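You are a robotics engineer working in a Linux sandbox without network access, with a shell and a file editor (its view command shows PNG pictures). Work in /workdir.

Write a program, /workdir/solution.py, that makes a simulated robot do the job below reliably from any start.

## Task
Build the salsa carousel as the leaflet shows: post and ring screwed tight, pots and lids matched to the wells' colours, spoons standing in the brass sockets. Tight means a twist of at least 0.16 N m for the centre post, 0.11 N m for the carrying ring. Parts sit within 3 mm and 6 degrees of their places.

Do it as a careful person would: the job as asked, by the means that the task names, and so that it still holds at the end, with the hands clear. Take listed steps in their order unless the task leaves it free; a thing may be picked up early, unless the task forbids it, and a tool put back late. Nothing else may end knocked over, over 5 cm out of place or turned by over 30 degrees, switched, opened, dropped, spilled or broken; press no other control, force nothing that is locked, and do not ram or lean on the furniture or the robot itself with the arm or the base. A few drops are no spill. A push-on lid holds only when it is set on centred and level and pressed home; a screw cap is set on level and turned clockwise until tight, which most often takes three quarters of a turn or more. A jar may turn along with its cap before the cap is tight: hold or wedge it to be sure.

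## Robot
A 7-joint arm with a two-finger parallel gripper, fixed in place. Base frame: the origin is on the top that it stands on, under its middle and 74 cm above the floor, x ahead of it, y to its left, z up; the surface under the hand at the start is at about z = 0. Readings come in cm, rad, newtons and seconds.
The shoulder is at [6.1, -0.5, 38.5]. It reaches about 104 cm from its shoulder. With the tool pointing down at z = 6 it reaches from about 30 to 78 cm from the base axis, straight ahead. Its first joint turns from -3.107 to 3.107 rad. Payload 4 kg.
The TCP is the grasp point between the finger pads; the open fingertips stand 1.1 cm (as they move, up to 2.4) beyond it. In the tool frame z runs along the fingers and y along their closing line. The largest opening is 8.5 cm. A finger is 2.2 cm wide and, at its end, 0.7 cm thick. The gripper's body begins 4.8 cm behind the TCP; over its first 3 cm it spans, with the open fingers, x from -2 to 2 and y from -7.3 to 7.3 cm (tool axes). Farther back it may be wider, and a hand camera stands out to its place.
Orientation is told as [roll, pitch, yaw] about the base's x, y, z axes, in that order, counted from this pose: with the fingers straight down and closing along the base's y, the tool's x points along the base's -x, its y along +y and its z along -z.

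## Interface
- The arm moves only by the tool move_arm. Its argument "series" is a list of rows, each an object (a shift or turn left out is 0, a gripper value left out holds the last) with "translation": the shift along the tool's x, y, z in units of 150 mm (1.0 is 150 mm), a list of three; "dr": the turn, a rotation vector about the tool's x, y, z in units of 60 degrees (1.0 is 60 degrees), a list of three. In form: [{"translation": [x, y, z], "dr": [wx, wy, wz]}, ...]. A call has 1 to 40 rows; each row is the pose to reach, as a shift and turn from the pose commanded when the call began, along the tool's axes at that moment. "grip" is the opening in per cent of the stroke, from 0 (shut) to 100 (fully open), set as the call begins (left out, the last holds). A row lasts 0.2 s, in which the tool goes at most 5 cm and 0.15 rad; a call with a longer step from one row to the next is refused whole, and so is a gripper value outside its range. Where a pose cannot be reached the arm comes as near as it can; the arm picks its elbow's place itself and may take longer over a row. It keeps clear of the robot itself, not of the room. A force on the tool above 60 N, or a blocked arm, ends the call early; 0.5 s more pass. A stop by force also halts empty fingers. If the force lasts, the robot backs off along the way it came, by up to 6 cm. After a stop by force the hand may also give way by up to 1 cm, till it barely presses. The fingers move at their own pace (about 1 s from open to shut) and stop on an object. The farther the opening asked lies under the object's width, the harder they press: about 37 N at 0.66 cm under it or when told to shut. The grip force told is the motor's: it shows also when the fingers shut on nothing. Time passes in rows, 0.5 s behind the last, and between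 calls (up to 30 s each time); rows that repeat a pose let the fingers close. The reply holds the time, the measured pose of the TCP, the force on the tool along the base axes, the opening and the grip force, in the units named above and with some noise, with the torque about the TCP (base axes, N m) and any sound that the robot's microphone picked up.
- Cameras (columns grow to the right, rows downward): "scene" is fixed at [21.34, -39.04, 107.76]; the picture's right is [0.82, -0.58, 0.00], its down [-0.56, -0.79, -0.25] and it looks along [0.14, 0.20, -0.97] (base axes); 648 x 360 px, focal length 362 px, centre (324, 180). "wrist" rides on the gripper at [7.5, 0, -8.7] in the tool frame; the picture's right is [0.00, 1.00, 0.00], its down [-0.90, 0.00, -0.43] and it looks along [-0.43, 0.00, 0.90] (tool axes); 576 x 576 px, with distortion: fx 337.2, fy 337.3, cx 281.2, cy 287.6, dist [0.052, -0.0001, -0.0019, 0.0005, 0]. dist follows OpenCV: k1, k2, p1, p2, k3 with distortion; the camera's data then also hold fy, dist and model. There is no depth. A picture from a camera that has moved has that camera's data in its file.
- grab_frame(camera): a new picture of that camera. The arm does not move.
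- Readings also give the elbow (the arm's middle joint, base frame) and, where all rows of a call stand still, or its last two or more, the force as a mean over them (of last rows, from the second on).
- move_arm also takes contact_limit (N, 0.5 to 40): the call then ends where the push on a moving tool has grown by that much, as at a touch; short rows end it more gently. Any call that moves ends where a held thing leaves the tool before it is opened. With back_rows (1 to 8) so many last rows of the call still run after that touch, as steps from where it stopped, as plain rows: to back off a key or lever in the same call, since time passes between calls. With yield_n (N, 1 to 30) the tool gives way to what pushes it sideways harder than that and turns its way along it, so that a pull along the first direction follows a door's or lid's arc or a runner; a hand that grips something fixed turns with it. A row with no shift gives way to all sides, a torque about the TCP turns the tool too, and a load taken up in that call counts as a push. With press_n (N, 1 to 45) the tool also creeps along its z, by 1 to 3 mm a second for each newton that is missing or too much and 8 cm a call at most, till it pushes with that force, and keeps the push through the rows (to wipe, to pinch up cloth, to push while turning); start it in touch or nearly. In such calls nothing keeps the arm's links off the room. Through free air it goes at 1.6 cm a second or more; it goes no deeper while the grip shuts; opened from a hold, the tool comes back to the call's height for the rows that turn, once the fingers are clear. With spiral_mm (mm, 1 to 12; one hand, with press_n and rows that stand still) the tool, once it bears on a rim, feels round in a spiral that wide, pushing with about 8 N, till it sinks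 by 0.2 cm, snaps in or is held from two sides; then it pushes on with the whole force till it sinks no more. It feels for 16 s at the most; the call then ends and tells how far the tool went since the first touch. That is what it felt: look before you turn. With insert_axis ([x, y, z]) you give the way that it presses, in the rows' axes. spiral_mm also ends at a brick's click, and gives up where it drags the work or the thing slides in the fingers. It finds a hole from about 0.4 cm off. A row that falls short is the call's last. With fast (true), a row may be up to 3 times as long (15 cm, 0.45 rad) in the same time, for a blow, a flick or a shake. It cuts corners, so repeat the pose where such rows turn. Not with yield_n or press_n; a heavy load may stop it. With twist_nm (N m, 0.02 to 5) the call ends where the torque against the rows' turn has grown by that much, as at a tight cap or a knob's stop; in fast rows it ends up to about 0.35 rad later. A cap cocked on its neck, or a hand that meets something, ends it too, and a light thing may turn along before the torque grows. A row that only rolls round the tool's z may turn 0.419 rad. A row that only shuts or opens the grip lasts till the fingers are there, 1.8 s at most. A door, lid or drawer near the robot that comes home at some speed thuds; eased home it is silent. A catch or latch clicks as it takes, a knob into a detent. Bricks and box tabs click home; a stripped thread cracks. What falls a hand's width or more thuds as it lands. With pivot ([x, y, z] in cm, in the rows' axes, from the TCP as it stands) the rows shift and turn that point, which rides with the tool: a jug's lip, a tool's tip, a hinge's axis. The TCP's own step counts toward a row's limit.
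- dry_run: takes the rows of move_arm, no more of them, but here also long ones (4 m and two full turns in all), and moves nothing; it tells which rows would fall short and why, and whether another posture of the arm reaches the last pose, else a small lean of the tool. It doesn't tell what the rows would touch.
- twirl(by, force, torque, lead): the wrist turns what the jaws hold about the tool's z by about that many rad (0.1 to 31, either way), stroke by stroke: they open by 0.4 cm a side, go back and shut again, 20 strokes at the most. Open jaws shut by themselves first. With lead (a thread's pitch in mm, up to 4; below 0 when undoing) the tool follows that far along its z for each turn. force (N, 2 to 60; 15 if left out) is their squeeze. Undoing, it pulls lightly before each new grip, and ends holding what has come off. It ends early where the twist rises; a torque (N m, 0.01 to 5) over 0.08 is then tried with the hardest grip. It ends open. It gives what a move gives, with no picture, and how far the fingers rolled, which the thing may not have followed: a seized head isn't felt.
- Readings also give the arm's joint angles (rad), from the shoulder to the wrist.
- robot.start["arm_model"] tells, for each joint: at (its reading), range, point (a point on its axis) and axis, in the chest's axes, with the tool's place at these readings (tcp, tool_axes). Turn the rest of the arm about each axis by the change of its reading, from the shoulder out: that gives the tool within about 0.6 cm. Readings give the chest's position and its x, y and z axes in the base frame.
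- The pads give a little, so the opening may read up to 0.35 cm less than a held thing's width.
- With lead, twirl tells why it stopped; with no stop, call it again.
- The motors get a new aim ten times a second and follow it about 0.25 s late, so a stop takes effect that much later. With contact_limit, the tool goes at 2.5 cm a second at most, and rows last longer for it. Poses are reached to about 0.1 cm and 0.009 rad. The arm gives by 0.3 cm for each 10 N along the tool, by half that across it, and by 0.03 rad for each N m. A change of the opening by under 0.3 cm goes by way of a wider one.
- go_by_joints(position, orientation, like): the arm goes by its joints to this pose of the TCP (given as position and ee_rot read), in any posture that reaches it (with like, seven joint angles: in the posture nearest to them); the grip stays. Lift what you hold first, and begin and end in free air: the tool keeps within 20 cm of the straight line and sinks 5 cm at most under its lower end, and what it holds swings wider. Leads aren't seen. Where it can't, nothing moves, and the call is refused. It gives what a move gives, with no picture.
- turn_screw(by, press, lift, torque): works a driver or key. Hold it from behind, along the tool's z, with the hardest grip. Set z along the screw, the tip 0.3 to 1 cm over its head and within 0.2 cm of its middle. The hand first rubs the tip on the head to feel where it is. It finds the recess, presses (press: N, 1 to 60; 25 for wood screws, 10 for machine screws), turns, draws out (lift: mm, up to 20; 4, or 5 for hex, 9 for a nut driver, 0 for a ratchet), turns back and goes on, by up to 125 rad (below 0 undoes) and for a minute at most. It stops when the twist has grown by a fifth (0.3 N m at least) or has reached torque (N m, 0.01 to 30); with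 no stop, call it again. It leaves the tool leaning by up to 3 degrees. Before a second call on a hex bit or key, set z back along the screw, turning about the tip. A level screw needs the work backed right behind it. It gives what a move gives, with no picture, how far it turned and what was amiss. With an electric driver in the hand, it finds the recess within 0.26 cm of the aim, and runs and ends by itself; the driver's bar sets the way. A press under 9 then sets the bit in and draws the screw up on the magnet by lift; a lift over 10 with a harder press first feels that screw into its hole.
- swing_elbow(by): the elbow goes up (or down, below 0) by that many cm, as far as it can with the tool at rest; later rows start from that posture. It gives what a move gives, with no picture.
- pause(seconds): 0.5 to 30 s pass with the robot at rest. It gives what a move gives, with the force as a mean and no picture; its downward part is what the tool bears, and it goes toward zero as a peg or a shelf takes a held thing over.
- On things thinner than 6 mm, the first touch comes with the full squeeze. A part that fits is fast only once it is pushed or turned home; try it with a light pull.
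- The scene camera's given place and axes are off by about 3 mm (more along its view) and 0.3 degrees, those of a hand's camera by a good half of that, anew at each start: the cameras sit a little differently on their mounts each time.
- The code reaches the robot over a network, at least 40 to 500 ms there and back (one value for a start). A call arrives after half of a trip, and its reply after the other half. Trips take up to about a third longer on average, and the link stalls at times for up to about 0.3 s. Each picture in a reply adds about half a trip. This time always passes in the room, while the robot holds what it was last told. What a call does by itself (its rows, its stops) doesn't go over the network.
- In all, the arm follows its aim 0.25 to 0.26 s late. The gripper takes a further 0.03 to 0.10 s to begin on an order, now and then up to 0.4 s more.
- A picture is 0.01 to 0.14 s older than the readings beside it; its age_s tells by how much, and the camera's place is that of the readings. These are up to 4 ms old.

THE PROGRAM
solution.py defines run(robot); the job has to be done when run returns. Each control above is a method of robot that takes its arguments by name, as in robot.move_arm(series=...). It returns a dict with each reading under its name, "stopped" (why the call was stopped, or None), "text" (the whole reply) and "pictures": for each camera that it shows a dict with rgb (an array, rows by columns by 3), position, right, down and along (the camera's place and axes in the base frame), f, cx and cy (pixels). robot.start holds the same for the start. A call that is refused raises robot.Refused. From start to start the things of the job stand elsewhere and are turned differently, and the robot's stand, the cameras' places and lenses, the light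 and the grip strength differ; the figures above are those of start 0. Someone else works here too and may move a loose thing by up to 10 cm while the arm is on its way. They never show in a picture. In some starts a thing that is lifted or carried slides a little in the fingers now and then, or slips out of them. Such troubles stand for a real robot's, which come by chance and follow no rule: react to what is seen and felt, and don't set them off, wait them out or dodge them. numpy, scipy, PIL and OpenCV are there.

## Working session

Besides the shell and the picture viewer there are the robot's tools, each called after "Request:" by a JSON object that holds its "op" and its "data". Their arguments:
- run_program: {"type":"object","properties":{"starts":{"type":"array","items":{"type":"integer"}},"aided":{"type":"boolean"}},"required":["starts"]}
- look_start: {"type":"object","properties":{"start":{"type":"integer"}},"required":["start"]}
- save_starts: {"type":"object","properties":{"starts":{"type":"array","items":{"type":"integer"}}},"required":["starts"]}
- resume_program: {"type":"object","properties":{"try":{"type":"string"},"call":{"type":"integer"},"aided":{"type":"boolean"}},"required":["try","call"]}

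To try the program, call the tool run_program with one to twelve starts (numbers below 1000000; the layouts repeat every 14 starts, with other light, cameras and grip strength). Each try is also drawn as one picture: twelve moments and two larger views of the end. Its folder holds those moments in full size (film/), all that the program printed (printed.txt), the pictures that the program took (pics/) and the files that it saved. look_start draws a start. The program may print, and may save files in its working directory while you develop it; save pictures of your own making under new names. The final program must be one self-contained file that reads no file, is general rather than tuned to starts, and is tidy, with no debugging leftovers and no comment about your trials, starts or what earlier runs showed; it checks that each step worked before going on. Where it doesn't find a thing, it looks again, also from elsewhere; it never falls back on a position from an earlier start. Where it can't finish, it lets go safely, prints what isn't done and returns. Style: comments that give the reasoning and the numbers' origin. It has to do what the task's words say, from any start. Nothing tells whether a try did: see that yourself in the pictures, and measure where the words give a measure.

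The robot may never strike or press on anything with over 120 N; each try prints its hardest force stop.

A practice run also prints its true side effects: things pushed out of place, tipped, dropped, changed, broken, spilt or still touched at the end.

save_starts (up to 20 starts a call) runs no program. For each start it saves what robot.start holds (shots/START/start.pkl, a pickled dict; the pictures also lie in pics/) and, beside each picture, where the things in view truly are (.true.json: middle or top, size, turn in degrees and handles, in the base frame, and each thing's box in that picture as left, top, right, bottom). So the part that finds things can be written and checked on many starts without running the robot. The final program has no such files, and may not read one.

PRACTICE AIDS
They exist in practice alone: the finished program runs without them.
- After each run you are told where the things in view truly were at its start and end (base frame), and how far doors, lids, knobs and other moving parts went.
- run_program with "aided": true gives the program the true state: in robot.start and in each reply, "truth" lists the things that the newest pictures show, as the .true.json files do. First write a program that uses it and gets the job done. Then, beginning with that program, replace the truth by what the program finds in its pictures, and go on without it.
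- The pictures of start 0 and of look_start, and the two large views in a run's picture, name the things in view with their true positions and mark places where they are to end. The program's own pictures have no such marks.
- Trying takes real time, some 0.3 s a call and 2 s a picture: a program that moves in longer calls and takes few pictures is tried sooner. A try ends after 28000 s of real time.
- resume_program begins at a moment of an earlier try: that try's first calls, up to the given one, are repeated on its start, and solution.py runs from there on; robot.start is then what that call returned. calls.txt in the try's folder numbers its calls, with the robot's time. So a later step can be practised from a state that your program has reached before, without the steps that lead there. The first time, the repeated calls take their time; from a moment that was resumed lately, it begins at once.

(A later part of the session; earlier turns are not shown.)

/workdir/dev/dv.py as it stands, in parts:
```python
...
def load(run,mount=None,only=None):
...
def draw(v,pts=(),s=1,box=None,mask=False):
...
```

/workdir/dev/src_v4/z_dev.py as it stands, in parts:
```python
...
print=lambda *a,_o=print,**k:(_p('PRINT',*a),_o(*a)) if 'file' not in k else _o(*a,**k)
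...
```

Request:
{"op": "run_program", "data": {"starts": [195,160,130,62,139,116,61,162,229,143,135,198], "aided": true}}

```text
start 195: the program ran to its end; ended at 977 s after 571 calls; force stops 0; side effects: none; picture: runs/029_start195/film.png
truly, at the start (base frame, cm): carousel foot middle [27.9, 27.9, 3.9], turned -5.0 degrees; bearing ring middle [21.1, 41.9, 0.5], turned 93.0 degrees; turntable middle [3.2, 29.3, 1.9], turned -6.0 degrees; salsa pot middle [46.6, 11.3, 2.6], turned 102.0 degrees; pot lid middle [68.1, 30.6, 1.7], turned 109.0 degrees; salsa spoon middle [48.7, 36.2, 6.0], turned 13.0 degrees; salsa pot middle [62.7, 20.6, 2.6], turned 125.0 degrees; pot lid middle [41.7, 26.0, 1.7], turned 91.0 degrees; salsa spoon middle [54.5, 37.6, 6.0], turned 13.0 degrees; salsa pot middle [37.7, 9.5, 2.6], turned 70.0 degrees; pot lid middle [52.5, 21.9, 1.7], turned 123.0 degrees; salsa spoon middle [60.4, 38.9, 6.0], turned 13.0 degrees; centre post middle [28.4, 42.0, 4.8], turned 89.0 degrees; carrying ring middle [33.9, 42.8, 2.7], turned -11.0 degrees
truly, at the end (base frame, cm): turntable middle [27.8, 27.9, 4.7], turned -46.0 degrees; salsa pot middle [21.9, 29.6, 6.2], turned -43.0 degrees; pot lid middle [21.9, 29.5, 9.9], turned 2.0 degrees; salsa spoon middle [26.1, 35.0, 9.6], turned -167.0 degrees; salsa pot middle [29.2, 21.8, 6.2], turned 48.0 degrees; pot lid middle [29.1, 21.9, 9.9], turned 15.0 degrees; salsa spoon middle [22.4, 22.8, 9.6], turned -47.0 degrees; salsa pot middle [32.4, 32.1, 6.2], turned 98.0 degrees; pot lid middle [32.3, 32.1, 9.9], turned 136.0 degrees; salsa spoon middle [34.9, 25.8, 9.6], turned 73.0 degrees; centre post middle [27.9, 27.9, 11.3], turned 174.0 degrees; carrying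 ring middle [27.9, 27.9, 17.7], turned 170.0 degrees; salsa carousel leaflet middle [24.5, 56.6, 13.3], turned 0.0 degrees; spoon block middle [54.5, 37.5, 1.5], turned 13.0 degrees
red pot: it slipped out of the fingers
The carousel is built.
calls 571 pics 101 real 1307 cpu 125

start 160: the program ran to its end; ended at 217 s after 104 calls; force stops 0; side effects: none; picture: runs/029_start160/film.png
truly, at the start (base frame, cm): carousel foot middle [30.5, 23.6, 3.9], turned 3.0 degrees; bearing ring middle [19.6, 37.5, 0.5], turned 112.0 degrees; turntable middle [3.0, 28.2, 1.9], turned 0.0 degrees; salsa pot middle [55.2, 14.1, 2.6], turned 65.0 degrees; pot lid middle [68.3, 31.6, 1.7], turned 88.0 degrees; salsa spoon middle [48.3, 38.1, 6.0], turned 10.0 degrees; salsa pot middle [65.5, 20.5, 2.6], turned 74.0 degrees; pot lid middle [45.8, 22.1, 1.7], turned 93.0 degrees; salsa spoon middle [54.2, 39.1, 6.0], turned 10.0 degrees; salsa pot middle [33.5, 9.4, 2.6], turned 105.0 degrees; pot lid middle [55.4, 27.5, 1.7], turned 90.0 degrees; salsa spoon middle [60.1, 40.1, 6.0], turned 10.0 degrees; centre post middle [18.2, 26.9, 4.8], turned 85.0 degrees; carrying ring middle [39.3, 36.2, 2.7], turned -27.0 degrees
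truly, at the end (base frame, cm): carousel foot middle [30.5, 23.6, 3.9], turned 3.0 degrees; bearing ring middle [30.6, 23.6, 2.3], turned 82.0 degrees; turntable middle [-4.5, 27.2, 1.9], turned -4.0 degrees; salsa pot middle [55.2, 14.1, 2.6], turned 65.0 degrees; pot lid middle [68.3, 31.6, 1.7], turned 88.0 degrees; salsa spoon middle [48.3, 38.1, 6.0], turned 10.0 degrees; salsa pot middle [65.5, 20.5, 2.6], turned 74.0 degrees; pot lid middle [45.8, 22.1, 1.7], turned 93.0 degrees; salsa spoon middle [54.2, 39.1, 6.0], turned 10.0 degrees; salsa pot middle [33.5, 9.4, 2.6], turned 105.0 degrees; pot lid middle [55.4, 27.5, 1.7], turned 90.0 degrees; salsa spoon middle [60.1, 40.1, 6.0], turned 10.0 degrees; centre post middle [18.2, 26.9, 4.8], turned 85.0 degrees; carrying ring middle [39.3, 36.2, 2.7], turned -27.0 degrees
turntable: the turntable is not where it was
turntable: there is no room for the hand
turntable: the arm did not get through
turntable: the arm did not get through
turntable: the arm did not get through
turntable: the arm did not get through
turntable: the arm did not get through
turntable: the arm did not get through
turntable: the arm did not get through
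turntable: the arm did not get through
giving up on the turntable
Not done: turntable, centre post, carrying ring, yellow pot, red pot, green pot, yellow lid, red lid, green lid, spoon 1, spoon 2, spoon 3
calls 104 pics 23 real 419 cpu 114

start 130: the program ran to its end; ended at 821 s after 509 calls; force stops 0; side effects: none; picture: runs/029_start130/film.png
truly, at the start (base frame, cm): carousel foot middle [30.2, 26.6, 3.9], turned 17.0 degrees; bearing ring middle [19.1, 41.1, 0.5], turned 83.0 degrees; turntable middle [4.9, 27.8, 1.9], turned 2.0 degrees; salsa pot middle [55.5, 18.3, 2.6], turned 61.0 degrees; pot lid middle [65.5, 35.0, 1.7], turned 70.0 degrees; salsa spoon middle [45.8, 38.1, 6.0], turned 8.0 degrees; salsa pot middle [65.4, 21.0, 2.6], turned 95.0 degrees; pot lid middle [46.0, 27.9, 1.7], turned 83.0 degrees; salsa spoon middle [51.8, 39.0, 6.0], turned 8.0 degrees; salsa pot middle [45.6, 19.2, 2.6], turned 76.0 degrees; pot lid middle [54.3, 30.7, 1.7], turned 87.0 degrees; salsa spoon middle [57.7, 39.9, 6.0], turned 8.0 degrees; centre post middle [29.6, 41.6, 4.8], turned 97.0 degrees; carrying ring middle [37.0, 40.7, 2.7], turned -7.0 degrees
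truly, at the end (base frame, cm): turntable middle [30.2, 26.6, 4.7], turned -42.0 degrees; salsa pot middle [24.3, 27.9, 6.2], turned -146.0 degrees; pot lid middle [24.3, 28.0, 9.9], turned -46.0 degrees; salsa spoon middle [27.9, 33.6, 9.6], turned -162.0 degrees; salsa pot middle [32.2, 20.8, 6.2], turned 123.0 degrees; pot lid middle [32.2, 20.9, 9.9], turned -3.0 degrees; salsa spoon middle [25.4, 21.0, 9.6], turned -43.0 degrees; salsa pot middle [34.2, 31.2, 6.2], turned 110.0 degrees; pot lid middle [34.3, 31.3, 9.9], turned 121.0 degrees; salsa spoon middle [37.5, 25.1, 9.6], turned 78.0 degrees; centre post middle [30.2, 26.6, 11.3], turned -152.0 degrees; carrying ring middle [30.2, 26.6, 17.7], turned -23.0 degrees; salsa carousel leaflet middle [28.8, 56.3, 13.3], turned 2.0 degrees; spoon block middle [51.8, 39.0, 1.5], turned 8.0 degrees
green pot: the green pot is not where it was
The carousel is built.
calls 509 pics 80 real 1102 cpu 74

start 62: the program ran to its end; ended at 1524 s after 683 calls; force stops 0; side effects: none; picture: runs/029_start62/film.png
truly, at the start (base frame, cm): carousel foot middle [30.5, 23.6, 3.9], turned 3.0 degrees; bearing ring middle [19.6, 37.5, 0.5], turned 112.0 degrees; turntable middle [3.0, 28.2, 1.9], turned 0.0 degrees; salsa pot middle [55.2, 14.1, 2.6], turned 65.0 degrees; pot lid middle [68.3, 31.6, 1.7], turned 88.0 degrees; salsa spoon middle [48.3, 38.1, 6.0], turned 10.0 degrees; salsa pot middle [65.5, 20.5, 2.6], turned 74.0 degrees; pot lid middle [45.8, 22.1, 1.7], turned 93.0 degrees; salsa spoon middle [54.2, 39.1, 6.0], turned 10.0 degrees; salsa pot middle [33.5, 9.4, 2.6], turned 105.0 degrees; pot lid middle [55.4, 27.5, 1.7], turned 90.0 degrees; salsa spoon middle [60.1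, 40.1, 6.0], turned 10.0 degrees; centre post middle [18.2, 26.9, 4.8], turned 85.0 degrees; carrying ring middle [39.3, 36.2, 2.7], turned -27.0 degrees; salsa carousel leaflet middle [39.6, 55.4, 13.3], turned -1.0 degrees; spoon block middle [54.2, 39.1, 1.5], turned 10.0 degrees
truly, at the end (base frame, cm): turntable middle [30.6, 23.6, 4.7], turned -32.0 degrees; salsa pot middle [24.4, 23.8, 6.2], turned -132.0 degrees; pot lid middle [24.5, 23.8, 9.9], turned -4.0 degrees; salsa spoon middle [27.1, 30.1, 9.6], turned -152.0 degrees; salsa pot middle [33.6, 18.2, 6.2], turned -2.0 degrees; pot lid middle [33.6, 18.2, 9.9], turned 1.0 degrees; salsa spoon middle [26.7, 17.4, 9.6], turned -32.0 degrees; salsa pot middle [33.9, 28.8, 6.2], turned 151.0 degrees; pot lid middle [33.8, 28.8, 9.9], turned 118.0 degrees; salsa spoon middle [38.0, 23.4, 9.6], turned 88.0 degrees; centre post middle [30.6, 23.6, 11.3], turned -177.0 degrees; carrying ring middle [30.6, 23.6, 17.7], turned -24.0 degrees; salsa carousel leaflet middle [39.6, 55.4, 13.3], turned -1.0 degrees; spoon block middle [54.2, 39.1, 1.5], turned 10.0 degrees
yellow pot: the fingers met something
spoon 2: it does not go into its seat
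spoon 2: it slipped out of the fingers
The carousel is built.
calls 683 pics 116 real 2437 cpu 363

start 139: the program ran to its end; ended at 876 s after 516 calls; force stops 0; side effects: none; picture: runs/029_start139/film.png
truly, at the start (base frame, cm): carousel foot middle [27.9, 27.9, 3.9], turned -5.0 degrees; bearing ring middle [21.0, 41.9, 0.5], turned 93.0 degrees; turntable middle [3.1, 29.3, 1.9], turned -6.0 degrees; salsa pot middle [46.6, 11.3, 2.6], turned 102.0 degrees; pot lid middle [68.1, 30.6, 1.7], turned 109.0 degrees; salsa spoon middle [48.7, 36.2, 6.0], turned 13.0 degrees; salsa pot middle [62.7, 20.6, 2.6], turned 125.0 degrees; pot lid middle [41.7, 26.0, 1.7], turned 91.0 degrees; salsa spoon middle [54.5, 37.6, 6.0], turned 13.0 degrees; salsa pot middle [37.7, 9.5, 2.6], turned 70.0 degrees; pot lid middle [52.4, 21.9, 1.7], turned 123.0 degrees; salsa spoon middle [60.4, 38.9, 6.0], turned 13.0 degrees; centre post middle [28.3, 42.0, 4.8], turned 89.0 degrees; carrying ring middle [33.8, 42.8, 2.7], turned -11.0 degrees; salsa carousel leaflet middle [24.5, 56.6, 13.3], turned 0.0 degrees; spoon block middle [54.5, 37.6, 1.5], turned 13.0 degrees
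truly, at the end (base frame, cm): turntable middle [27.8, 28.0, 4.7], turned -44.0 degrees; salsa pot middle [21.8, 29.4, 6.2], turned -106.0 degrees; pot lid middle [21.9, 29.5, 9.9], turned -10.0 degrees; salsa spoon middle [25.8, 35.2, 9.6], turned -164.0 degrees; salsa pot middle [29.5, 22.1, 6.2], turned 50.0 degrees; pot lid middle [29.5, 22.0, 9.9], turned 2.0 degrees; salsa spoon middle [22.7, 22.7, 9.6], turned -44.0 degrees; salsa pot middle [32.1, 32.4, 6.2], turned 100.0 degrees; pot lid middle [32.2, 32.4, 9.9], turned 145.0 degrees; salsa spoon middle [35.0, 26.2, 9.6], turned 75.0 degrees; centre post middle [27.9, 28.0, 11.3], turned 172.0 degrees; carrying ring middle [27.9, 28.0, 17.7], turned 172.0 degrees; salsa carousel leaflet middle [24.5, 56.6, 13.3], turned 0.0 degrees; spoon block middle [54.4, 37.6, 1.5], turned 13.0 degrees
bearing ring: the bearing ring is not where it was
The carousel is built.
calls 516 pics 81 real 1139 cpu 69

start 116: the program ran to its end; ended at 765 s after 473 calls; force stops 0; side effects: none; picture: runs/029_start116/film.png
truly, at the start (base frame, cm): carousel foot middle [30.2, 26.6, 3.9], turned 17.0 degrees; bearing ring middle [19.1, 41.1, 0.5], turned 83.0 degrees; turntable middle [4.9, 27.8, 1.9], turned 2.0 degrees; salsa pot middle [55.5, 18.3, 2.6], turned 61.0 degrees; pot lid middle [65.5, 35.0, 1.7], turned 70.0 degrees; salsa spoon middle [45.8, 38.1, 6.0], turned 8.0 degrees; salsa pot middle [65.4, 21.0, 2.6], turned 95.0 degrees; pot lid middle [46.0, 27.9, 1.7], turned 83.0 degrees; salsa spoon middle [51.8, 39.0, 6.0], turned 8.0 degrees; salsa pot middle [45.6, 19.2, 2.6], turned 76.0 degrees; pot lid middle [54.3, 30.7, 1.7], turned 87.0 degrees; salsa spoon middle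 [57.7, 39.9, 6.0], turned 8.0 degrees; centre post middle [29.6, 41.6, 4.8], turned 97.0 degrees; carrying ring middle [37.0, 40.7, 2.7], turned -7.0 degrees; spoon block middle [51.8, 39.0, 1.5], turned 8.0 degrees; salsa carousel leaflet middle [28.8, 56.3, 13.3], turned 2.0 degrees
truly, at the end (base frame, cm): turntable middle [30.2, 26.7, 4.7], turned -44.0 degrees; salsa pot middle [24.2, 28.1, 6.2], turned -145.0 degrees; pot lid middle [24.3, 28.2, 9.9], turned -49.0 degrees; salsa spoon middle [28.2, 33.8, 9.6], turned -163.0 degrees; salsa pot middle [31.9, 20.7, 6.2], turned 3.0 degrees; pot lid middle [32.0, 20.8, 9.9], turned -21.0 degrees; salsa spoon middle [25.1, 21.3, 9.6], turned -45.0 degrees; salsa pot middle [34.5, 31.1, 6.2], turned 107.0 degrees; pot lid middle [34.5, 31.1, 9.9], turned 118.0 degrees; salsa spoon middle [37.4, 24.8, 9.6], turned 76.0 degrees; centre post middle [30.2, 26.6, 11.3], turned -152.0 degrees; carrying ring middle [30.2, 26.6, 17.7], turned -23.0 degrees; salsa carousel leaflet middle [28.8, 56.3, 13.3], turned 2.0 degrees; spoon block middle [51.7, 39.0, 1.5], turned 8.0 degrees
The carousel is built.
calls 473 pics 78 real 1108 cpu 69

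start 61: the program ran to its end; ended at 1014 s after 507 calls; force stops 0; side effects: none; picture: runs/029_start61/film.png
truly, at the start (base frame, cm): carousel foot middle [29.0, 24.6, 3.9], turned 3.0 degrees; bearing ring middle [19.5, 41.3, 0.5], turned 85.0 degrees; turntable middle [4.2, 29.6, 1.9], turned 7.0 degrees; salsa pot middle [50.8, 6.9, 2.6], turned 99.0 degrees; pot lid middle [69.0, 29.4, 1.7], turned 79.0 degrees; salsa spoon middle [52.2, 37.9, 6.0], turned 17.0 degrees; salsa pot middle [54.4, 20.5, 2.6], turned 104.0 degrees; pot lid middle [42.6, 23.1, 1.7], turned 88.0 degrees; salsa spoon middle [58.0, 39.7, 6.0], turned 17.0 degrees; salsa pot middle [36.7, 10.0, 2.6], turned 80.0 degrees; pot lid middle [52.1, 29.6, 1.7], turned 109.0 degrees; salsa spoon middle [63.7, 41.4, 6.0], turned 17.0 degrees; centre post middle [26.2, 38.2, 4.8], turned 59.0 degrees; carrying ring middle [45.8, 37.8, 2.7], turned -21.0 degrees; salsa carousel leaflet middle [23.7, 55.7, 13.3], turned 0.0 degrees; spoon block middle [58.0, 39.7, 1.5], turned 17.0 degrees
truly, at the end (base frame, cm): turntable middle [29.0, 24.5, 4.7], turned -45.0 degrees; salsa pot middle [23.0, 26.1, 6.2], turned -111.0 degrees; pot lid middle [22.9, 26.1, 9.9], turned -29.0 degrees; salsa spoon middle [27.0, 31.7, 9.6], turned -165.0 degrees; salsa pot middle [30.5, 18.5, 6.2], turned 15.0 degrees; pot lid middle [30.6, 18.6, 9.9], turned -2.0 degrees; salsa spoon middle [23.7, 19.3, 9.6], turned -45.0 degrees; salsa pot middle [33.3, 28.8, 6.3], turned 126.0 degrees; pot lid middle [33.3, 28.8, 9.9], turned -178.0 degrees; salsa spoon middle [36.1, 22.6, 9.6], turned 75.0 degrees; centre post middle [29.0, 24.5, 11.3], turned 155.0 degrees; carrying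 ring middle [29.0, 24.5, 17.7], turned -19.0 degrees; salsa carousel leaflet middle [23.7, 55.7, 13.3], turned 0.0 degrees
yellow lid: it slipped out of the fingers
The carousel is built.
calls 507 pics 81 real 1351 cpu 92

start 162: the program ran to its end; ended at 790 s after 501 calls; force stops 0; side effects: none; picture: runs/029_start162/film.png
truly, at the start (base frame, cm): carousel foot middle [29.4, 23.8, 3.9], turned 3.0 degrees; bearing ring middle [19.0, 38.6, 0.5], turned 103.0 degrees; turntable middle [2.3, 32.0, 1.9], turned 5.0 degrees; salsa pot middle [54.2, 14.5, 2.6], turned 107.0 degrees; pot lid middle [64.0, 37.9, 1.7], turned 103.0 degrees; salsa spoon middle [40.9, 36.9, 6.0], turned 6.0 degrees; salsa pot middle [64.0, 17.9, 2.6], turned 103.0 degrees; pot lid middle [45.9, 27.0, 1.7], turned 99.0 degrees; salsa spoon middle [46.9, 37.6, 6.0], turned 6.0 degrees; salsa pot middle [41.9, 8.8, 2.6], turned 110.0 degrees; pot lid middle [58.9, 27.8, 1.7], turned 104.0 degrees; salsa spoon middle [52.8, 38.3, 6.0], turned 6.0 degrees; centre post middle [27.8, 41.8, 4.8], turned 92.0 degrees; carrying ring middle [33.2, 37.6, 2.7], turned -2.0 degrees
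truly, at the end (base frame, cm): turntable middle [29.4, 23.8, 4.7], turned -45.0 degrees; salsa pot middle [23.3, 25.4, 6.2], turned -104.0 degrees; pot lid middle [23.3, 25.4, 9.9], turned -17.0 degrees; salsa spoon middle [27.5, 31.0, 9.6], turned -165.0 degrees; salsa pot middle [30.9, 17.9, 6.2], turned 13.0 degrees; pot lid middle [30.9, 18.0, 9.9], turned 8.0 degrees; salsa spoon middle [24.1, 18.7, 9.6], turned -45.0 degrees; salsa pot middle [33.8, 28.2, 6.2], turned 140.0 degrees; pot lid middle [33.8, 28.3, 9.9], turned 119.0 degrees; salsa spoon middle [36.4, 21.9, 9.6], turned 74.0 degrees; centre post middle [29.4, 23.8, 11.3], turned -134.0 degrees; carrying ring middle [29.4, 23.8, 17.7], turned -23.0 degrees; spoon block middle [46.8, 37.6, 1.5], turned 7.0 degrees; salsa carousel leaflet middle [29.4, 55.8, 13.3], turned 1.0 degrees
The carousel is built.
calls 501 pics 82 real 1061 cpu 67

start 229: the program ran to its end; ended at 887 s after 490 calls; force stops 0; side effects: none; picture: runs/029_start229/film.png
truly, at the start (base frame, cm): carousel foot middle [29.0, 24.6, 3.9], turned 3.0 degrees; bearing ring middle [19.5, 41.3, 0.5], turned 85.0 degrees; turntable middle [4.2, 29.6, 1.9], turned 7.0 degrees; salsa pot middle [50.8, 6.9, 2.6], turned 99.0 degrees; pot lid middle [68.9, 29.4, 1.7], turned 79.0 degrees; salsa spoon middle [52.2, 38.0, 6.0], turned 17.0 degrees; salsa pot middle [54.4, 20.5, 2.6], turned 104.0 degrees; pot lid middle [42.6, 23.2, 1.7], turned 88.0 degrees; salsa spoon middle [58.0, 39.7, 6.0], turned 17.0 degrees; salsa pot middle [36.7, 10.0, 2.6], turned 80.0 degrees; pot lid middle [52.1, 29.6, 1.7], turned 109.0 degrees; salsa spoon middle [63.7, 41.4, 6.0], turned 17.0 degrees; centre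 post middle [26.2, 38.2, 4.8], turned 59.0 degrees; carrying ring middle [45.8, 37.8, 2.7], turned -21.0 degrees; salsa carousel leaflet middle [23.7, 55.7, 13.3], turned 0.0 degrees; spoon block middle [58.0, 39.7, 1.5], turned 17.0 degrees
truly, at the end (base frame, cm): turntable middle [28.9, 24.5, 4.7], turned -46.0 degrees; salsa pot middle [23.0, 26.2, 6.2], turned -112.0 degrees; pot lid middle [23.0, 26.1, 9.9], turned -26.0 degrees; salsa spoon middle [27.1, 31.7, 9.6], turned -165.0 degrees; salsa pot middle [30.5, 18.6, 6.2], turned 14.0 degrees; pot lid middle [30.4, 18.5, 9.9], turned -3.0 degrees; salsa spoon middle [23.7, 19.4, 9.6], turned -46.0 degrees; salsa pot middle [33.4, 28.9, 6.2], turned 110.0 degrees; pot lid middle [33.4, 29.0, 9.9], turned -177.0 degrees; salsa spoon middle [36.0, 22.5, 9.6], turned 74.0 degrees; centre post middle [29.0, 24.6, 11.3], turned 161.0 degrees; carrying ring middle [29.0, 24.6, 17.7], turned -23.0 degrees; salsa carousel leaflet middle [23.7, 55.7, 13.3], turned 0.0 degrees
The carousel is built.
calls 490 pics 74 real 1200 cpu 57

start 143: the program ran to its end; ended at 759 s after 470 calls; force stops 0; side effects: none; picture: runs/029_start143/film.png
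truly, at the start (base frame, cm): carousel foot middle [29.0, 24.2, 3.9], turned 4.0 degrees; bearing ring middle [19.2, 38.4, 0.5], turned 101.0 degrees; turntable middle [4.2, 31.4, 1.9], turned -6.0 degrees; salsa pot middle [54.2, 16.2, 2.6], turned 125.0 degrees; pot lid middle [63.9, 23.3, 1.7], turned 65.0 degrees; salsa spoon middle [47.1, 38.8, 6.0], turned -4.0 degrees; salsa pot middle [64.5, 13.6, 2.6], turned 109.0 degrees; pot lid middle [46.1, 29.5, 1.7], turned 81.0 degrees; salsa spoon middle [53.1, 38.5, 6.0], turned -4.0 degrees; salsa pot middle [42.4, 18.4, 2.6], turned 95.0 degrees; pot lid middle [54.5, 29.5, 1.7], turned 90.0 degrees; salsa spoon middle [59.1, 38.1, 6.0], turned -4.0 degrees; centre post middle [30.2, 39.4, 4.8], turned 77.0 degrees; carrying ring middle [39.4, 39.1, 2.7], turned 25.0 degrees; salsa carousel leaflet middle [32.6, 55.0, 13.3], turned 0.0 degrees; spoon block middle [53.1, 38.5, 1.5], turned -4.0 degrees
truly, at the end (base frame, cm): turntable middle [29.0, 24.3, 4.7], turned -60.0 degrees; salsa pot middle [23.6, 27.4, 6.2], turned -100.0 degrees; pot lid middle [23.7, 27.4, 9.9], turned -160.0 degrees; salsa spoon middle [35.4, 20.6, 9.6], turned 60.0 degrees; salsa pot middle [29.0, 18.0, 6.2], turned 34.0 degrees; pot lid middle [29.0, 18.0, 9.9], turned -8.0 degrees; salsa spoon middle [22.6, 20.5, 9.6], turned -60.0 degrees; salsa pot middle [34.4, 27.4, 6.2], turned 125.0 degrees; pot lid middle [34.3, 27.4, 9.9], turned 105.0 degrees; salsa spoon middle [29.0, 31.6, 9.6], turned -179.0 degrees; centre post middle [29.0, 24.2, 11.3], turned 177.0 degrees; carrying ring middle [29.0, 24.2, 17.7], turned 154.0 degrees; salsa carousel leaflet middle [32.6, 55.0, 13.3], turned 0.0 degrees; spoon block middle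 [53.1, 38.5, 1.5], turned -4.0 degrees
The carousel is built.
calls 470 pics 75 real 1096 cpu 63

start 135: the program ran to its end; ended at 969 s after 549 calls; force stops 0; side effects: none; picture: runs/029_start135/film.png
truly, at the start (base frame, cm): carousel foot middle [29.5, 24.7, 3.9], turned -6.0 degrees; bearing ring middle [21.5, 38.8, 0.5], turned 99.0 degrees; turntable middle [4.9, 33.0, 1.9], turned 5.0 degrees; salsa pot middle [53.1, 21.4, 2.6], turned 82.0 degrees; pot lid middle [66.9, 27.9, 1.7], turned 62.0 degrees; salsa spoon middle [50.8, 39.0, 6.0], turned 6.0 degrees; salsa pot middle [62.8, 11.5, 2.6], turned 123.0 degrees; pot lid middle [44.8, 22.3, 1.7], turned 99.0 degrees; salsa spoon middle [56.8, 39.6, 6.0], turned 6.0 degrees; salsa pot middle [34.2, 8.5, 2.6], turned 78.0 degrees; pot lid middle [49.1, 31.0, 1.7], turned 84.0 degrees; salsa spoon middle [62.8, 40.2, 6.0], turned 6.0 degrees; centre post middle [33.6, 42.9, 4.8], turned 99.0 degrees; carrying ring middle [42.1, 39.1, 2.7], turned -35.0 degrees; salsa carousel leaflet middle [32.6, 56.0, 13.3], turned -1.0 degrees; spoon block middle [56.8, 39.6, 1.5], turned 6.0 degrees
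truly, at the end (base frame, cm): turntable middle [29.5, 24.7, 4.7], turned -47.0 degrees; salsa pot middle [23.6, 26.7, 6.2], turned -145.0 degrees; pot lid middle [23.7, 26.6, 9.9], turned 120.0 degrees; salsa spoon middle [27.9, 31.9, 9.6], turned -166.0 degrees; salsa pot middle [30.8, 18.6, 6.2], turned 26.0 degrees; pot lid middle [30.8, 18.6, 9.9], turned -8.0 degrees; salsa spoon middle [24.1, 19.7, 9.6], turned -47.0 degrees; salsa pot middle [34.0, 28.9, 6.2], turned 107.0 degrees; pot lid middle [34.0, 28.9, 9.9], turned 172.0 degrees; salsa spoon middle [36.6, 22.5, 9.6], turned 72.0 degrees; centre post middle [29.5, 24.7, 11.3], turned -120.0 degrees; carrying ring middle [29.5, 24.7, 17.7], turned -25.0 degrees; salsa carousel leaflet middle [32.6, 56.0, 13.3], turned -1.0 degrees; spoon block middle [56.8, 39.7, 1.5], turned 6.0 degrees
turntable: it slipped out of the fingers
turntable: the turntable is not where it was
The carousel is built.
calls 549 pics 92 real 1390 cpu 223

start 198: the program ran to its end; ended at 1006 s after 535 calls; force stops 0; side effects: none; picture: runs/029_start198/film.png
truly, at the start (base frame, cm): carousel foot middle [31.6, 23.9, 3.9], turned -6.0 degrees; bearing ring middle [19.7, 40.9, 0.5], turned 88.0 degrees; turntable middle [4.3, 30.2, 1.9], turned -8.0 degrees; salsa pot middle [49.9, 9.3, 2.6], turned 93.0 degrees; pot lid middle [68.7, 28.6, 1.7], turned 118.0 degrees; salsa spoon middle [47.7, 37.8, 6.0], turned 8.0 degrees; salsa pot middle [61.5, 10.4, 2.6], turned 69.0 degrees; pot lid middle [45.9, 28.0, 1.7], turned 93.0 degrees; salsa spoon middle [53.6, 38.6, 6.0], turned 8.0 degrees; salsa pot middle [35.1, 7.3, 2.6], turned 117.0 degrees; pot lid middle [46.3, 19.3, 1.7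], turned 81.0 degrees; salsa spoon middle [59.6, 39.5, 6.0], turned 8.0 degrees; centre post middle [28.6, 39.4, 4.8], turned 117.0 degrees; carrying ring middle [40.9, 39.9, 2.7], turned 1.0 degrees
truly, at the end (base frame, cm): turntable middle [31.5, 24.0, 4.7], turned -46.0 degrees; salsa pot middle [25.5, 25.6, 6.2], turned -119.0 degrees; pot lid middle [25.6, 25.7, 9.9], turned 27.0 degrees; salsa spoon middle [29.7, 31.2, 9.6], turned -164.0 degrees; salsa pot middle [33.1, 18.0, 6.2], turned -24.0 degrees; pot lid middle [33.1, 18.1, 9.9], turned 0.0 degrees; salsa spoon middle [26.2, 18.8, 9.6], turned -45.0 degrees; salsa pot middle [35.9, 28.4, 6.2], turned 146.0 degrees; pot lid middle [35.8, 28.3, 9.9], turned 95.0 degrees; salsa spoon middle [38.6, 21.9, 9.6], turned 76.0 degrees; centre post middle [31.6, 24.0, 11.3], turned -144.0 degrees; carrying ring middle [31.6, 24.0, 17.7], turned -25.0 degrees; salsa carousel leaflet middle [34.6, 55.5, 13.3], turned 1.0 degrees; spoon block middle [53.5, 38.8, 1.5], turned 8.0 degrees
The carousel is built.
calls 535 pics 86 real 1390 cpu 63
```

View /workdir/runs/029_start160/film.png

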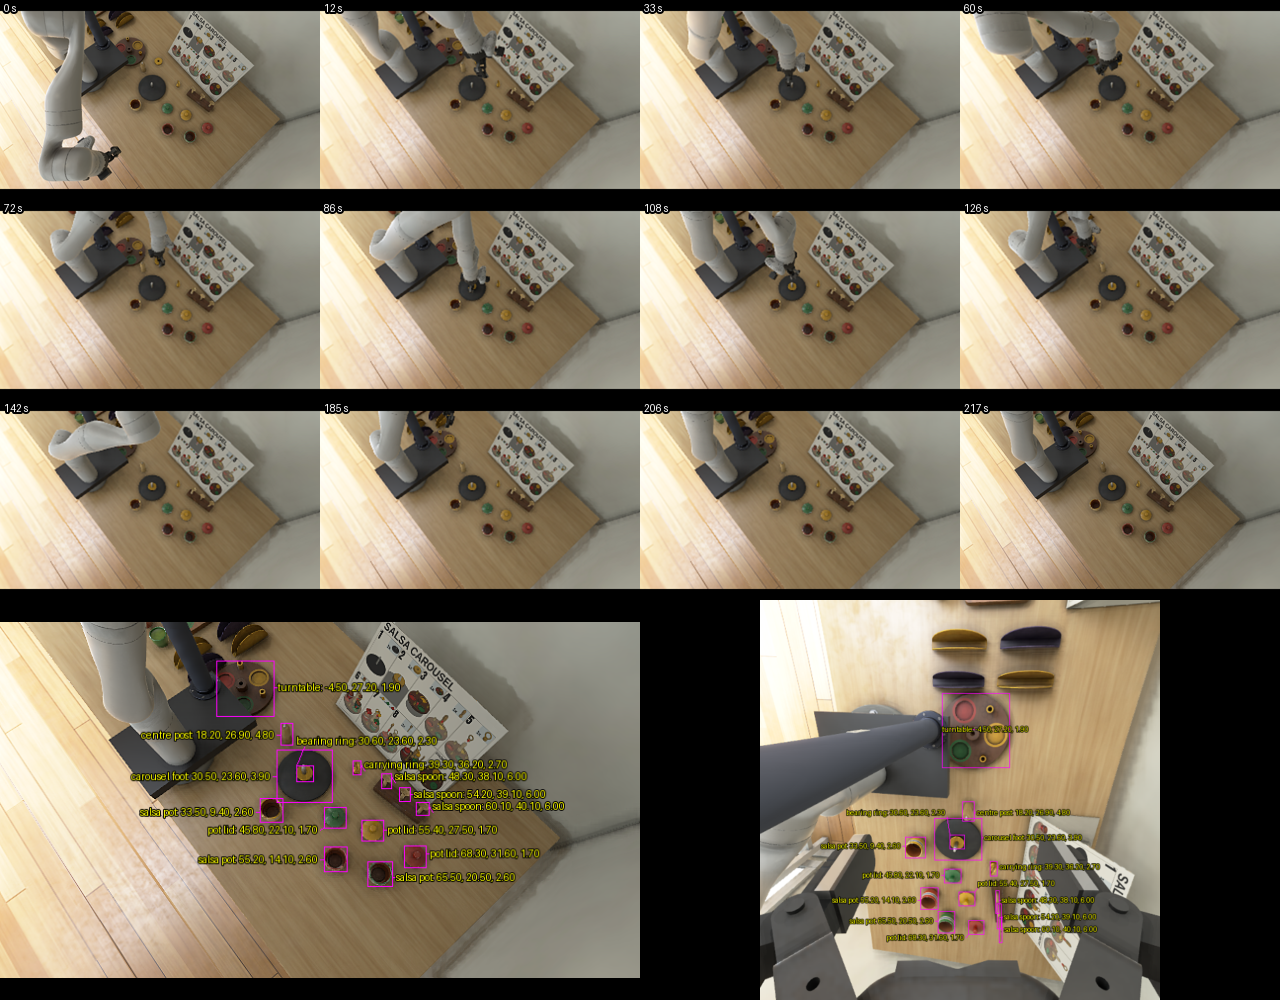

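```bash
cd /workdir; sed -n '75,175p' runs/029_start160/log.txt | cut -c1-330
```

```text
  c 48 move_ 15  [32.38,23.57,23.86] [-0.0,0.0,-3.12] F [-0.9,1.1,-0.4] T 0.01 w 5.78 j [0.2,-0.1,0.7,-0.6] t 102.8  
  c 49 look
  c 50 move_ 13  [30.85,21.64,23.81] [0.0,-0.0,1.76] F [-1.2,-0.1,-0.2] T -0.01 w 5.78 j [0.5,-0.2,0.7,-1.8] t 106.5  
  c 51 look
  confirm foot  0.86/821  [30.52,23.55,0.0] err [0.02,-0.05,0.0] tilt 0.0/0  
  seated bearing ring True 0.88/259 0.78/263 misfit 0.19 off [0.03,0.05,0.0] [30.52,23.55,1.8] err [-0.08,-0.05,0.0] tilt 0.0/0  
TAKE turntable
  c 52 move_ 1 {'grip': 62.4} [30.86,21.64,23.8] [0.0,-0.0,1.77] F [-0.0,0.2,-0.1] T 0.0 w 5.35 j [0.5,-0.2,0.7,-1.8] t 108.4  
  c 53 move_ 14  [17.15,28.46,18.34] [0.0,-0.0,-3.04] F [0.5,-0.9,0.2] T 0.04 w 5.35 j [0.1,-0.1,0.5,-1.0] t 111.9  
  c 54 move_ 14  [2.96,28.27,14.47] [0.0,0.0,-1.57] F [-0.7,-0.2,-0.3] T 0.04 w 5.35 j [-0.2,0.4,0.3,-0.5] t 115.6  
  c 55 move_ 1  [3.06,28.32,11.07] [0.0,0.0,-1.57] F [-0.7,-0.2,0.8] T -0.01 w 5.35 j [-0.1,0.4,0.2,-0.5] t 116.5  
  c 56 look
  confirm turntable  0.86/798  [2.97,28.15,0.0] err [-0.03,-0.05,0.03] yaw 0.1 tilt 0.0/0  
  c 57 move_ 2  [2.99,28.27,7.67] [0.0,-0.0,-1.57] F [0.1,-0.2,-0.5] T -0.04 w 5.35 j [-0.0,0.4,0.0,-0.5] t 118.0  
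  c 58 move_ 2 {'contact_limit': 4} [3.0,28.17,4.25] [0.0,0.0,-1.57] F [0.1,-0.3,0.6] T 0.02 w 5.35 j [0.1,0.4,-0.1,-0.5] t 120.0  
  c 59 look
  !! confirm Trouble('the turntable is not where it was') 0.12/651 0.14/658 0.11/632 (37 fits)
PRINT turntable: the turntable is not where it was
RECOVER 
  c 60 move_ 1 {'grip': 74.7} [2.99,28.17,4.28] [0.0,0.0,-1.57] F [-0.1,0.0,0.1] T 0.01 w 6.4 j [0.1,0.4,-0.1,-0.5] t 125.6  
  c 61 move_ 3  [2.96,28.13,10.29] [0.0,0.0,-1.57] F [0.0,0.4,-1.1] T 0.0 w 6.4 j [-0.1,0.4,0.1,-0.5] t 126.9  
LOCATE turntable
  c 62 move_ 2  [2.96,28.17,14.57] [0.0,0.0,-1.57] F [0.3,0.6,-0.4] T -0.01 w 6.4 j [-0.2,0.4,0.3,-0.5] t 128.1  
  c 63 move_ 13  [5.52,28.56,23.89] [0.0,-0.0,-3.0] F [0.8,0.0,0.2] T -0.01 w 6.4 j [-0.2,0.1,0.7,-1.5] t 131.3  
  c 64 look
  c 65 move_ 8  [4.44,30.28,23.9] [0.0,0.0,-2.21] F [-0.1,-0.5,-1.0] T -0.02 w 6.4 j [-0.4,0.2,0.7,-0.9] t 134.0  
  c 66 look
  c 67 move_ 11  [1.51,30.37,23.91] [0.0,-0.0,-1.0] F [-0.3,0.2,0.3] T 0.0 w 6.4 j [-0.7,0.3,0.7,0.1] t 137.3  
  c 68 look
  c 69 move_ 17  [7.69,32.85,21.86] [0.0,0.4,0.8] F [-0.7,0.6,0.3] T 0.03 w 6.4 j [-1.2,0.6,1.2,1.9] t 141.7  
  c 70 look
  search turntable  0.80/2938 0.80/2938 0.80/2942 (62 fits) worth 0.80 at [-4.51,27.16,1.93] tilt 0    
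  locate turntable    [-4.51,27.16,0.0] err [-0.01,-0.04,0.03] yaw -0.2 tilt 0.0/0  
  c 71 move_ 1  [7.72,32.87,22.04] [0.0,0.4,0.79] F [-0.2,-0.2,0.4] T -0.04 w 6.4 j [-1.2,0.6,1.2,1.9] t 172.8  
  c 72 swing 0 {'by': 11.0} [7.66,32.89,22.06] [0.0,0.4,0.8] F [-2.0,0.4,0.2] T 0.03 w 6.4 j [-0.3,-0.1,1.0,2.6] t 175.5  
  c 73 move_ 13  [28.32,24.85,23.93] [0.0,0.0,-0.52] F [-0.5,-0.5,-0.1] T 0.01 w 6.4 j [0.1,-0.1,0.7,1.9] t 178.7  
  c 74 look
  confirm foot  0.92/203  [30.5,23.59,0.0] err [-0.0,-0.01,0.0] tilt 0.0/0  
TAKE turntable
PRINT turntable: there is no room for the hand
RECOVER 
  c 75 move_ 1 {'grip': 87.1} [28.31,24.92,23.89] [-0.0,0.0,-0.51] F [-0.3,-0.0,-0.1] T 0.02 w 7.42 j [0.1,-0.1,0.7,1.9] t 180.3  
  c 76 move_ 3  [28.29,24.92,29.91] [0.0,0.0,-0.51] F [0.2,0.2,-0.3] T 0.03 w 7.42 j [0.1,-0.0,0.9,1.8] t 181.5  
LOCATE turntable
  c 77 move_ 15  [-1.14,33.06,21.9] [-0.0,0.4,1.06] F [1.0,0.2,-0.1] T -0.01 w 7.42 j [-0.3,-0.0,1.1,2.5] t 185.3  
  c 78 move_ 1  [-1.21,33.06,21.49] [-0.0,0.4,1.05] F [0.1,-0.2,-0.5] T -0.03 w 7.42 j [-0.3,-0.0,1.1,2.5] t 186.2  
  c 79 look
  c 80 move_ 13  [-1.21,33.07,51.91] [0.0,0.4,1.05] F [-1.0,0.6,-0.3] T -0.01 w 7.42 j [-0.5,-0.1,1.9,2.4] t 189.9  
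  c 81 move_ 17  [-4.72,30.5,58.93] [-0.14,0.04,-0.1] F [-0.4,0.0,0.3] T 0.0 w 7.42 j [-1.4,0.2,2.0,0.8] t 195.2  out of reach, approached as far as the arm can: row 11 (row 11: the arm would meet the robot's body; short by 0.2 cm and 0.07 rad)
  !! locate Trouble('the arm did not get through') 
PRINT turntable: the arm did not get through
RECOVER 
  c 82 move_ 1 {'grip': 99.1} [-4.71,30.51,58.93] [-0.14,0.04,-0.1] F [0.2,0.2,0.1] T 0.01 w 8.39 j [-1.4,0.2,2.0,0.8] t 196.3  
  c 83 move_ 3  [-4.57,30.65,60.03] [-0.14,0.04,-0.1] F [0.4,0.0,0.0] T -0.01 w 8.39 j [-1.4,0.3,2.1,0.8] t 197.2  out of reach, approached as far as the arm can: row 1 (row 1: the arm would meet the robot's body; short by 0.7 cm and 0.0 rad)
LOCATE turntable
  c 84 move_ 11  [-4.43,30.81,60.07] [-0.14,0.06,-0.04] F [-0.2,-1.1,-0.3] T 0.01 w 8.39 j [-1.3,0.2,2.0,0.9] t 198.3  out of reach, approached as far as the arm can: row 2 (row 2: the arm would meet the robot's body; short by 0.3 cm and 0.087 rad)
  !! locate Trouble('the arm did not get through') 
PRINT turntable: the arm did not get through
RECOVER 
  c 85 move_ 1 {'grip': 100.0} [-4.43,30.8,60.08] [-0.14,0.06,-0.04] F [0.2,0.0,-0.1] T 0.01 w 8.39 j [-1.3,0.2,2.0,0.9] t 199.2  
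  c 86 move_ 3  [-4.43,30.81,60.07] [-0.14,0.06,-0.04] F [-0.5,0.0,0.0] T -0.01 w 8.39 j [-1.3,0.2,2.0,0.9] t 200.1  out of reach, approached as far as the arm can: row 1 (row 1: joint 6 at its end (1 is at the shoulder); short by 1.7 cm and 0.0 rad)
LOCATE turntable
  c 87 move_ 11  [-4.41,30.79,60.11] [-0.15,0.06,-0.02] F [0.1,-0.6,0.1] T 0.0 w 8.39 j [-1.2,0.2,2.1,0.9] t 201.2  out of reach, approached as far as the arm can: row 2 (row 2: the arm would meet the robot's body; short by 0.4 cm and 0.14 rad)
  !! locate Trouble('the arm did not get through') 
PRINT turntable: the arm did not get through
RECOVER 
  c 88 move_ 1 {'grip': 100.0} [-4.41,30.8,60.1] [-0.15,0.06,-0.02] F [0.0,-0.4,0.1] T -0.03 w 8.39 j [-1.2,0.2,2.1,0.9] t 202.1  
  c 89 move_ 3  [-4.41,30.8,60.1] [-0.15,0.06,-0.02] F [-0.9,0.2,0.7] T -0.01 w 8.39 j [-1.2,0.2,2.1,0.9] t 202.9  out of reach, approached as far as the arm can: row 1 (row 1: the arm would meet the robot's body; short by 1.8 cm and 0.0 rad)
LOCATE turntable
  c 90 move_ 10  [-4.41,30.8,60.1] [-0.15,0.06,-0.02] F [-0.1,0.4,-0.5] T -0.02 w 8.39 j [-1.2,0.2,2.1,0.9] t 203.9  out of reach, approached as far as the arm can: row 1 (row 1: the arm would meet the robot's body; short by 0.3 cm and 0.07 rad)
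  !! locate Trouble('the arm did not get through') 
PRINT turntable: the arm did not get through
RECOVER 
  c 91 move_ 1 {'grip': 100.0} [-4.41,30.8,60.1] [-0.15,0.06,-0.02] F [0.1,-0.1,-0.1] T 0.02 w 8.39 j [-1.2,0.2,2.1,0.9] t 204.8  
  c 92 move_ 3  [-4.41,30.8,60.1] [-0.15,0.06,-0.02] F [-0.7,0.8,0.5] T 0.01 w 8.39 j [-1.2,0.2,2.1,0.9] t 205.6  out of reach, approached as far as the arm can: row 1 (row 1: the arm would meet the robot's body; short by 1.8 cm and 0.0 rad)
LOCATE turntable
  c 93 move_ 10  [-4.26,30.89,60.12] [-0.15,0.07,0.01] F [-0.6,-0.1,0.9] T -0.02 w 8.39 j [-1.2,0.2,2.1,1.0] t 206.8  out of reach, approached as far as the arm can: row 2 (row 2: the arm would meet the robot's body; short by 0.4 cm and 0.14 rad)
  !! locate Trouble('the arm did not get through') 
PRINT turntable: the arm did not get through
RECOVER 
  c 94 move_ 1 {'grip': 100.0} [-4.27,30.88,60.12] [-0.15,0.07,0.01] F [0.0,0.2,0.2] T 0.0 w 8.39 j [-1.2,0.2,2.1,1.0] t 207.6  
  c 95 move_ 3  [-4.27,30.88,60.12] [-0.15,0.07,0.01] F [-0.4,0.6,-0.2] T 0.01 w 8.39 j [-1.2,0.2,2.1,1.0] t 208.5  out of reach, approached as far as the arm can: row 1 (row 1: joint 6 at its end (1 is at the shoulder); short by 1.7 cm and 0.0 rad)
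LOCATE turntable
  c 96 move_ 10  [-4.27,30.89,60.12] [-0.15,0.07,0.01] F [0.1,0.4,0.6] T 0.02 w 8.39 j [-1.2,0.2,2.1,1.0] t 209.4  out of reach, approached as far as the arm can: row 1 (row 1: the arm would meet the robot's body; short by 0.2 cm and 0.07 rad)
  !! locate Trouble('the arm did not get through') 
PRINT turntable: the arm did not get through
RECOVER 
  c 97 move_ 1 {'grip': 100.0} [-4.27,30.88,60.12] [-0.15,0.07,0.01] F [-0.3,0.1,-0.2] T -0.01 w 8.39 j [-1.2,0.2,2.1,1.0] t 210.3  
  c 98 move_ 3  [-4.27,30.88,60.12] [-0.15,0.07,0.01] F [0.6,0.8,0.2] T -0.01 w 8.39 j [-1.2,0.2,2.1,1.0] t 211.2  out of reach, approached as far as the arm can: row 1 (row 1: joint 6 at its end (1 is at the shoulder); short by 1.8 cm and 0.0 rad)
LOCATE turntable
  c 99 move_ 10  [-4.27,30.88,60.12] [-0.15,0.07,0.01] F [0.1,0.1,0.4] T 0.02 w 8.39 j [-1.2,0.2,2.1,1.0] t 212.1  out of reach, approached as far as the arm can: row 1 (row 1: the arm would meet the robot's body; short by 0.3 cm and 0.07 rad)
  !! locate Trouble('the arm did not get through') 
PRINT turntable: the arm did not get through
RECOVER 
  c 100 move_ 1 {'grip': 100.0} [-4.27,30.88,60.12] [-0.15,0.07,0.01] F [-0.1,0.2,0.0] T 0.0 w 8.39 j [-1.2,0.2,2.1,1.0] t 213.0  
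  c 101 move_ 3  [-4.27,30.88,60.12] [-0.15,0.07,0.01] F [0.4,-0.3,0.7] T 0.03 w 8.39 j [-1.2,0.2,2.1,1.0] t 213.8  out of reach, approached as far as the arm can: row 1 (row 1: joint 6 at its end (1 is at the shoulder); short by 1.8 cm and 0.0 rad)
LOCATE turntable
  c 102 move_ 10  [-4.27,30.88,60.12] [-0.15,0.07,0.01] F [-0.2,0.4,-0.7] T -0.04 w 8.39 j [-1.2,0.2,2.1,1.0] t 214.8  out of reach, approached as far as the arm can: row 1 (row 1: the arm would meet the robot's body; short by 0.2 cm and 0.07 rad)
  !! locate Trouble('the arm did not get through') 
PRINT turntable: the arm did not get through
PRINT giving up on the turntable
```

```bash
cd /workdir/dev; cat > t23.py <<'E'
from dv import *
V=load('029_start160'); print(list(V))
ims=[draw(v,[],1) for n,v in V.items() if int(n.split('_')[0]) in (56,59,64,66,68,70)]
cv2.imwrite('/tmp/a.png',np.vstack([np.hstack(ims[:3]),np.hstack(ims[3:6])]))
E
OMP_NUM_THREADS=1 python t23.py; ls ../runs/029_start160 ../runs/029_start160/film; cat moves.py | head -30
```

```text
['5_survey_', '7_survey_', '9_survey_', '11_survey_', '15_survey_', '18_survey_', '21_survey_', '26_take_bearingring', '29_take_bearingring', '35_set_in_bearingring', '42_verify_bearingring', '45_verify_bearingring', '47_verify_bearingring', '49_verify_bearingring', '51_verify_bearingring', '56_take_turntable', '59_take_turntable', '64_locate_turntable', '66_locate_turntable', '68_locate_turntable', '70_locate_turntable', '74_locate_turntable', '79_locate_turntable']
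../runs/029_start160:
calls.txt
film
film.png
log.txt
pics
printed.txt
solution.py
views.pkl

../runs/029_start160/film:
00_0s.png
01_12s.png
02_33s.png
03_60s.png
04_72s.png
05_86s.png
06_108s.png
07_126s.png
08_142s.png
09_185s.png
10_206s.png
11_217s.png
import sys,pickle,numpy as np
# things whose true place changed between two looks while the hand was far from them
for run in sys.argv[1:]:
    V=pickle.load(open(f'/workdir/runs/{run}/views.pkl','rb')); known=[]; out=[]
    for n,p,o in V:
        for t in o.get('truth') or []:
            c=np.array(t['centre'])
            same=[k for k in known if k[0]==t['name']]
            if any(np.linalg.norm(k[1]-c)<0.6 for k in same): continue
            known.append((t['name'],c))
            limit={'salsa pot':3,'pot lid':3,'salsa spoon':3}.get(t['name'],1)
            if len(same)>=limit and t['foot_top_z'][0]<0.7 and 'position' in o and np.linalg.norm(c-o['position'])>1: out.append((n,t['name'],t['centre'],t['tilt']))
    print(run,len(V),out)
```

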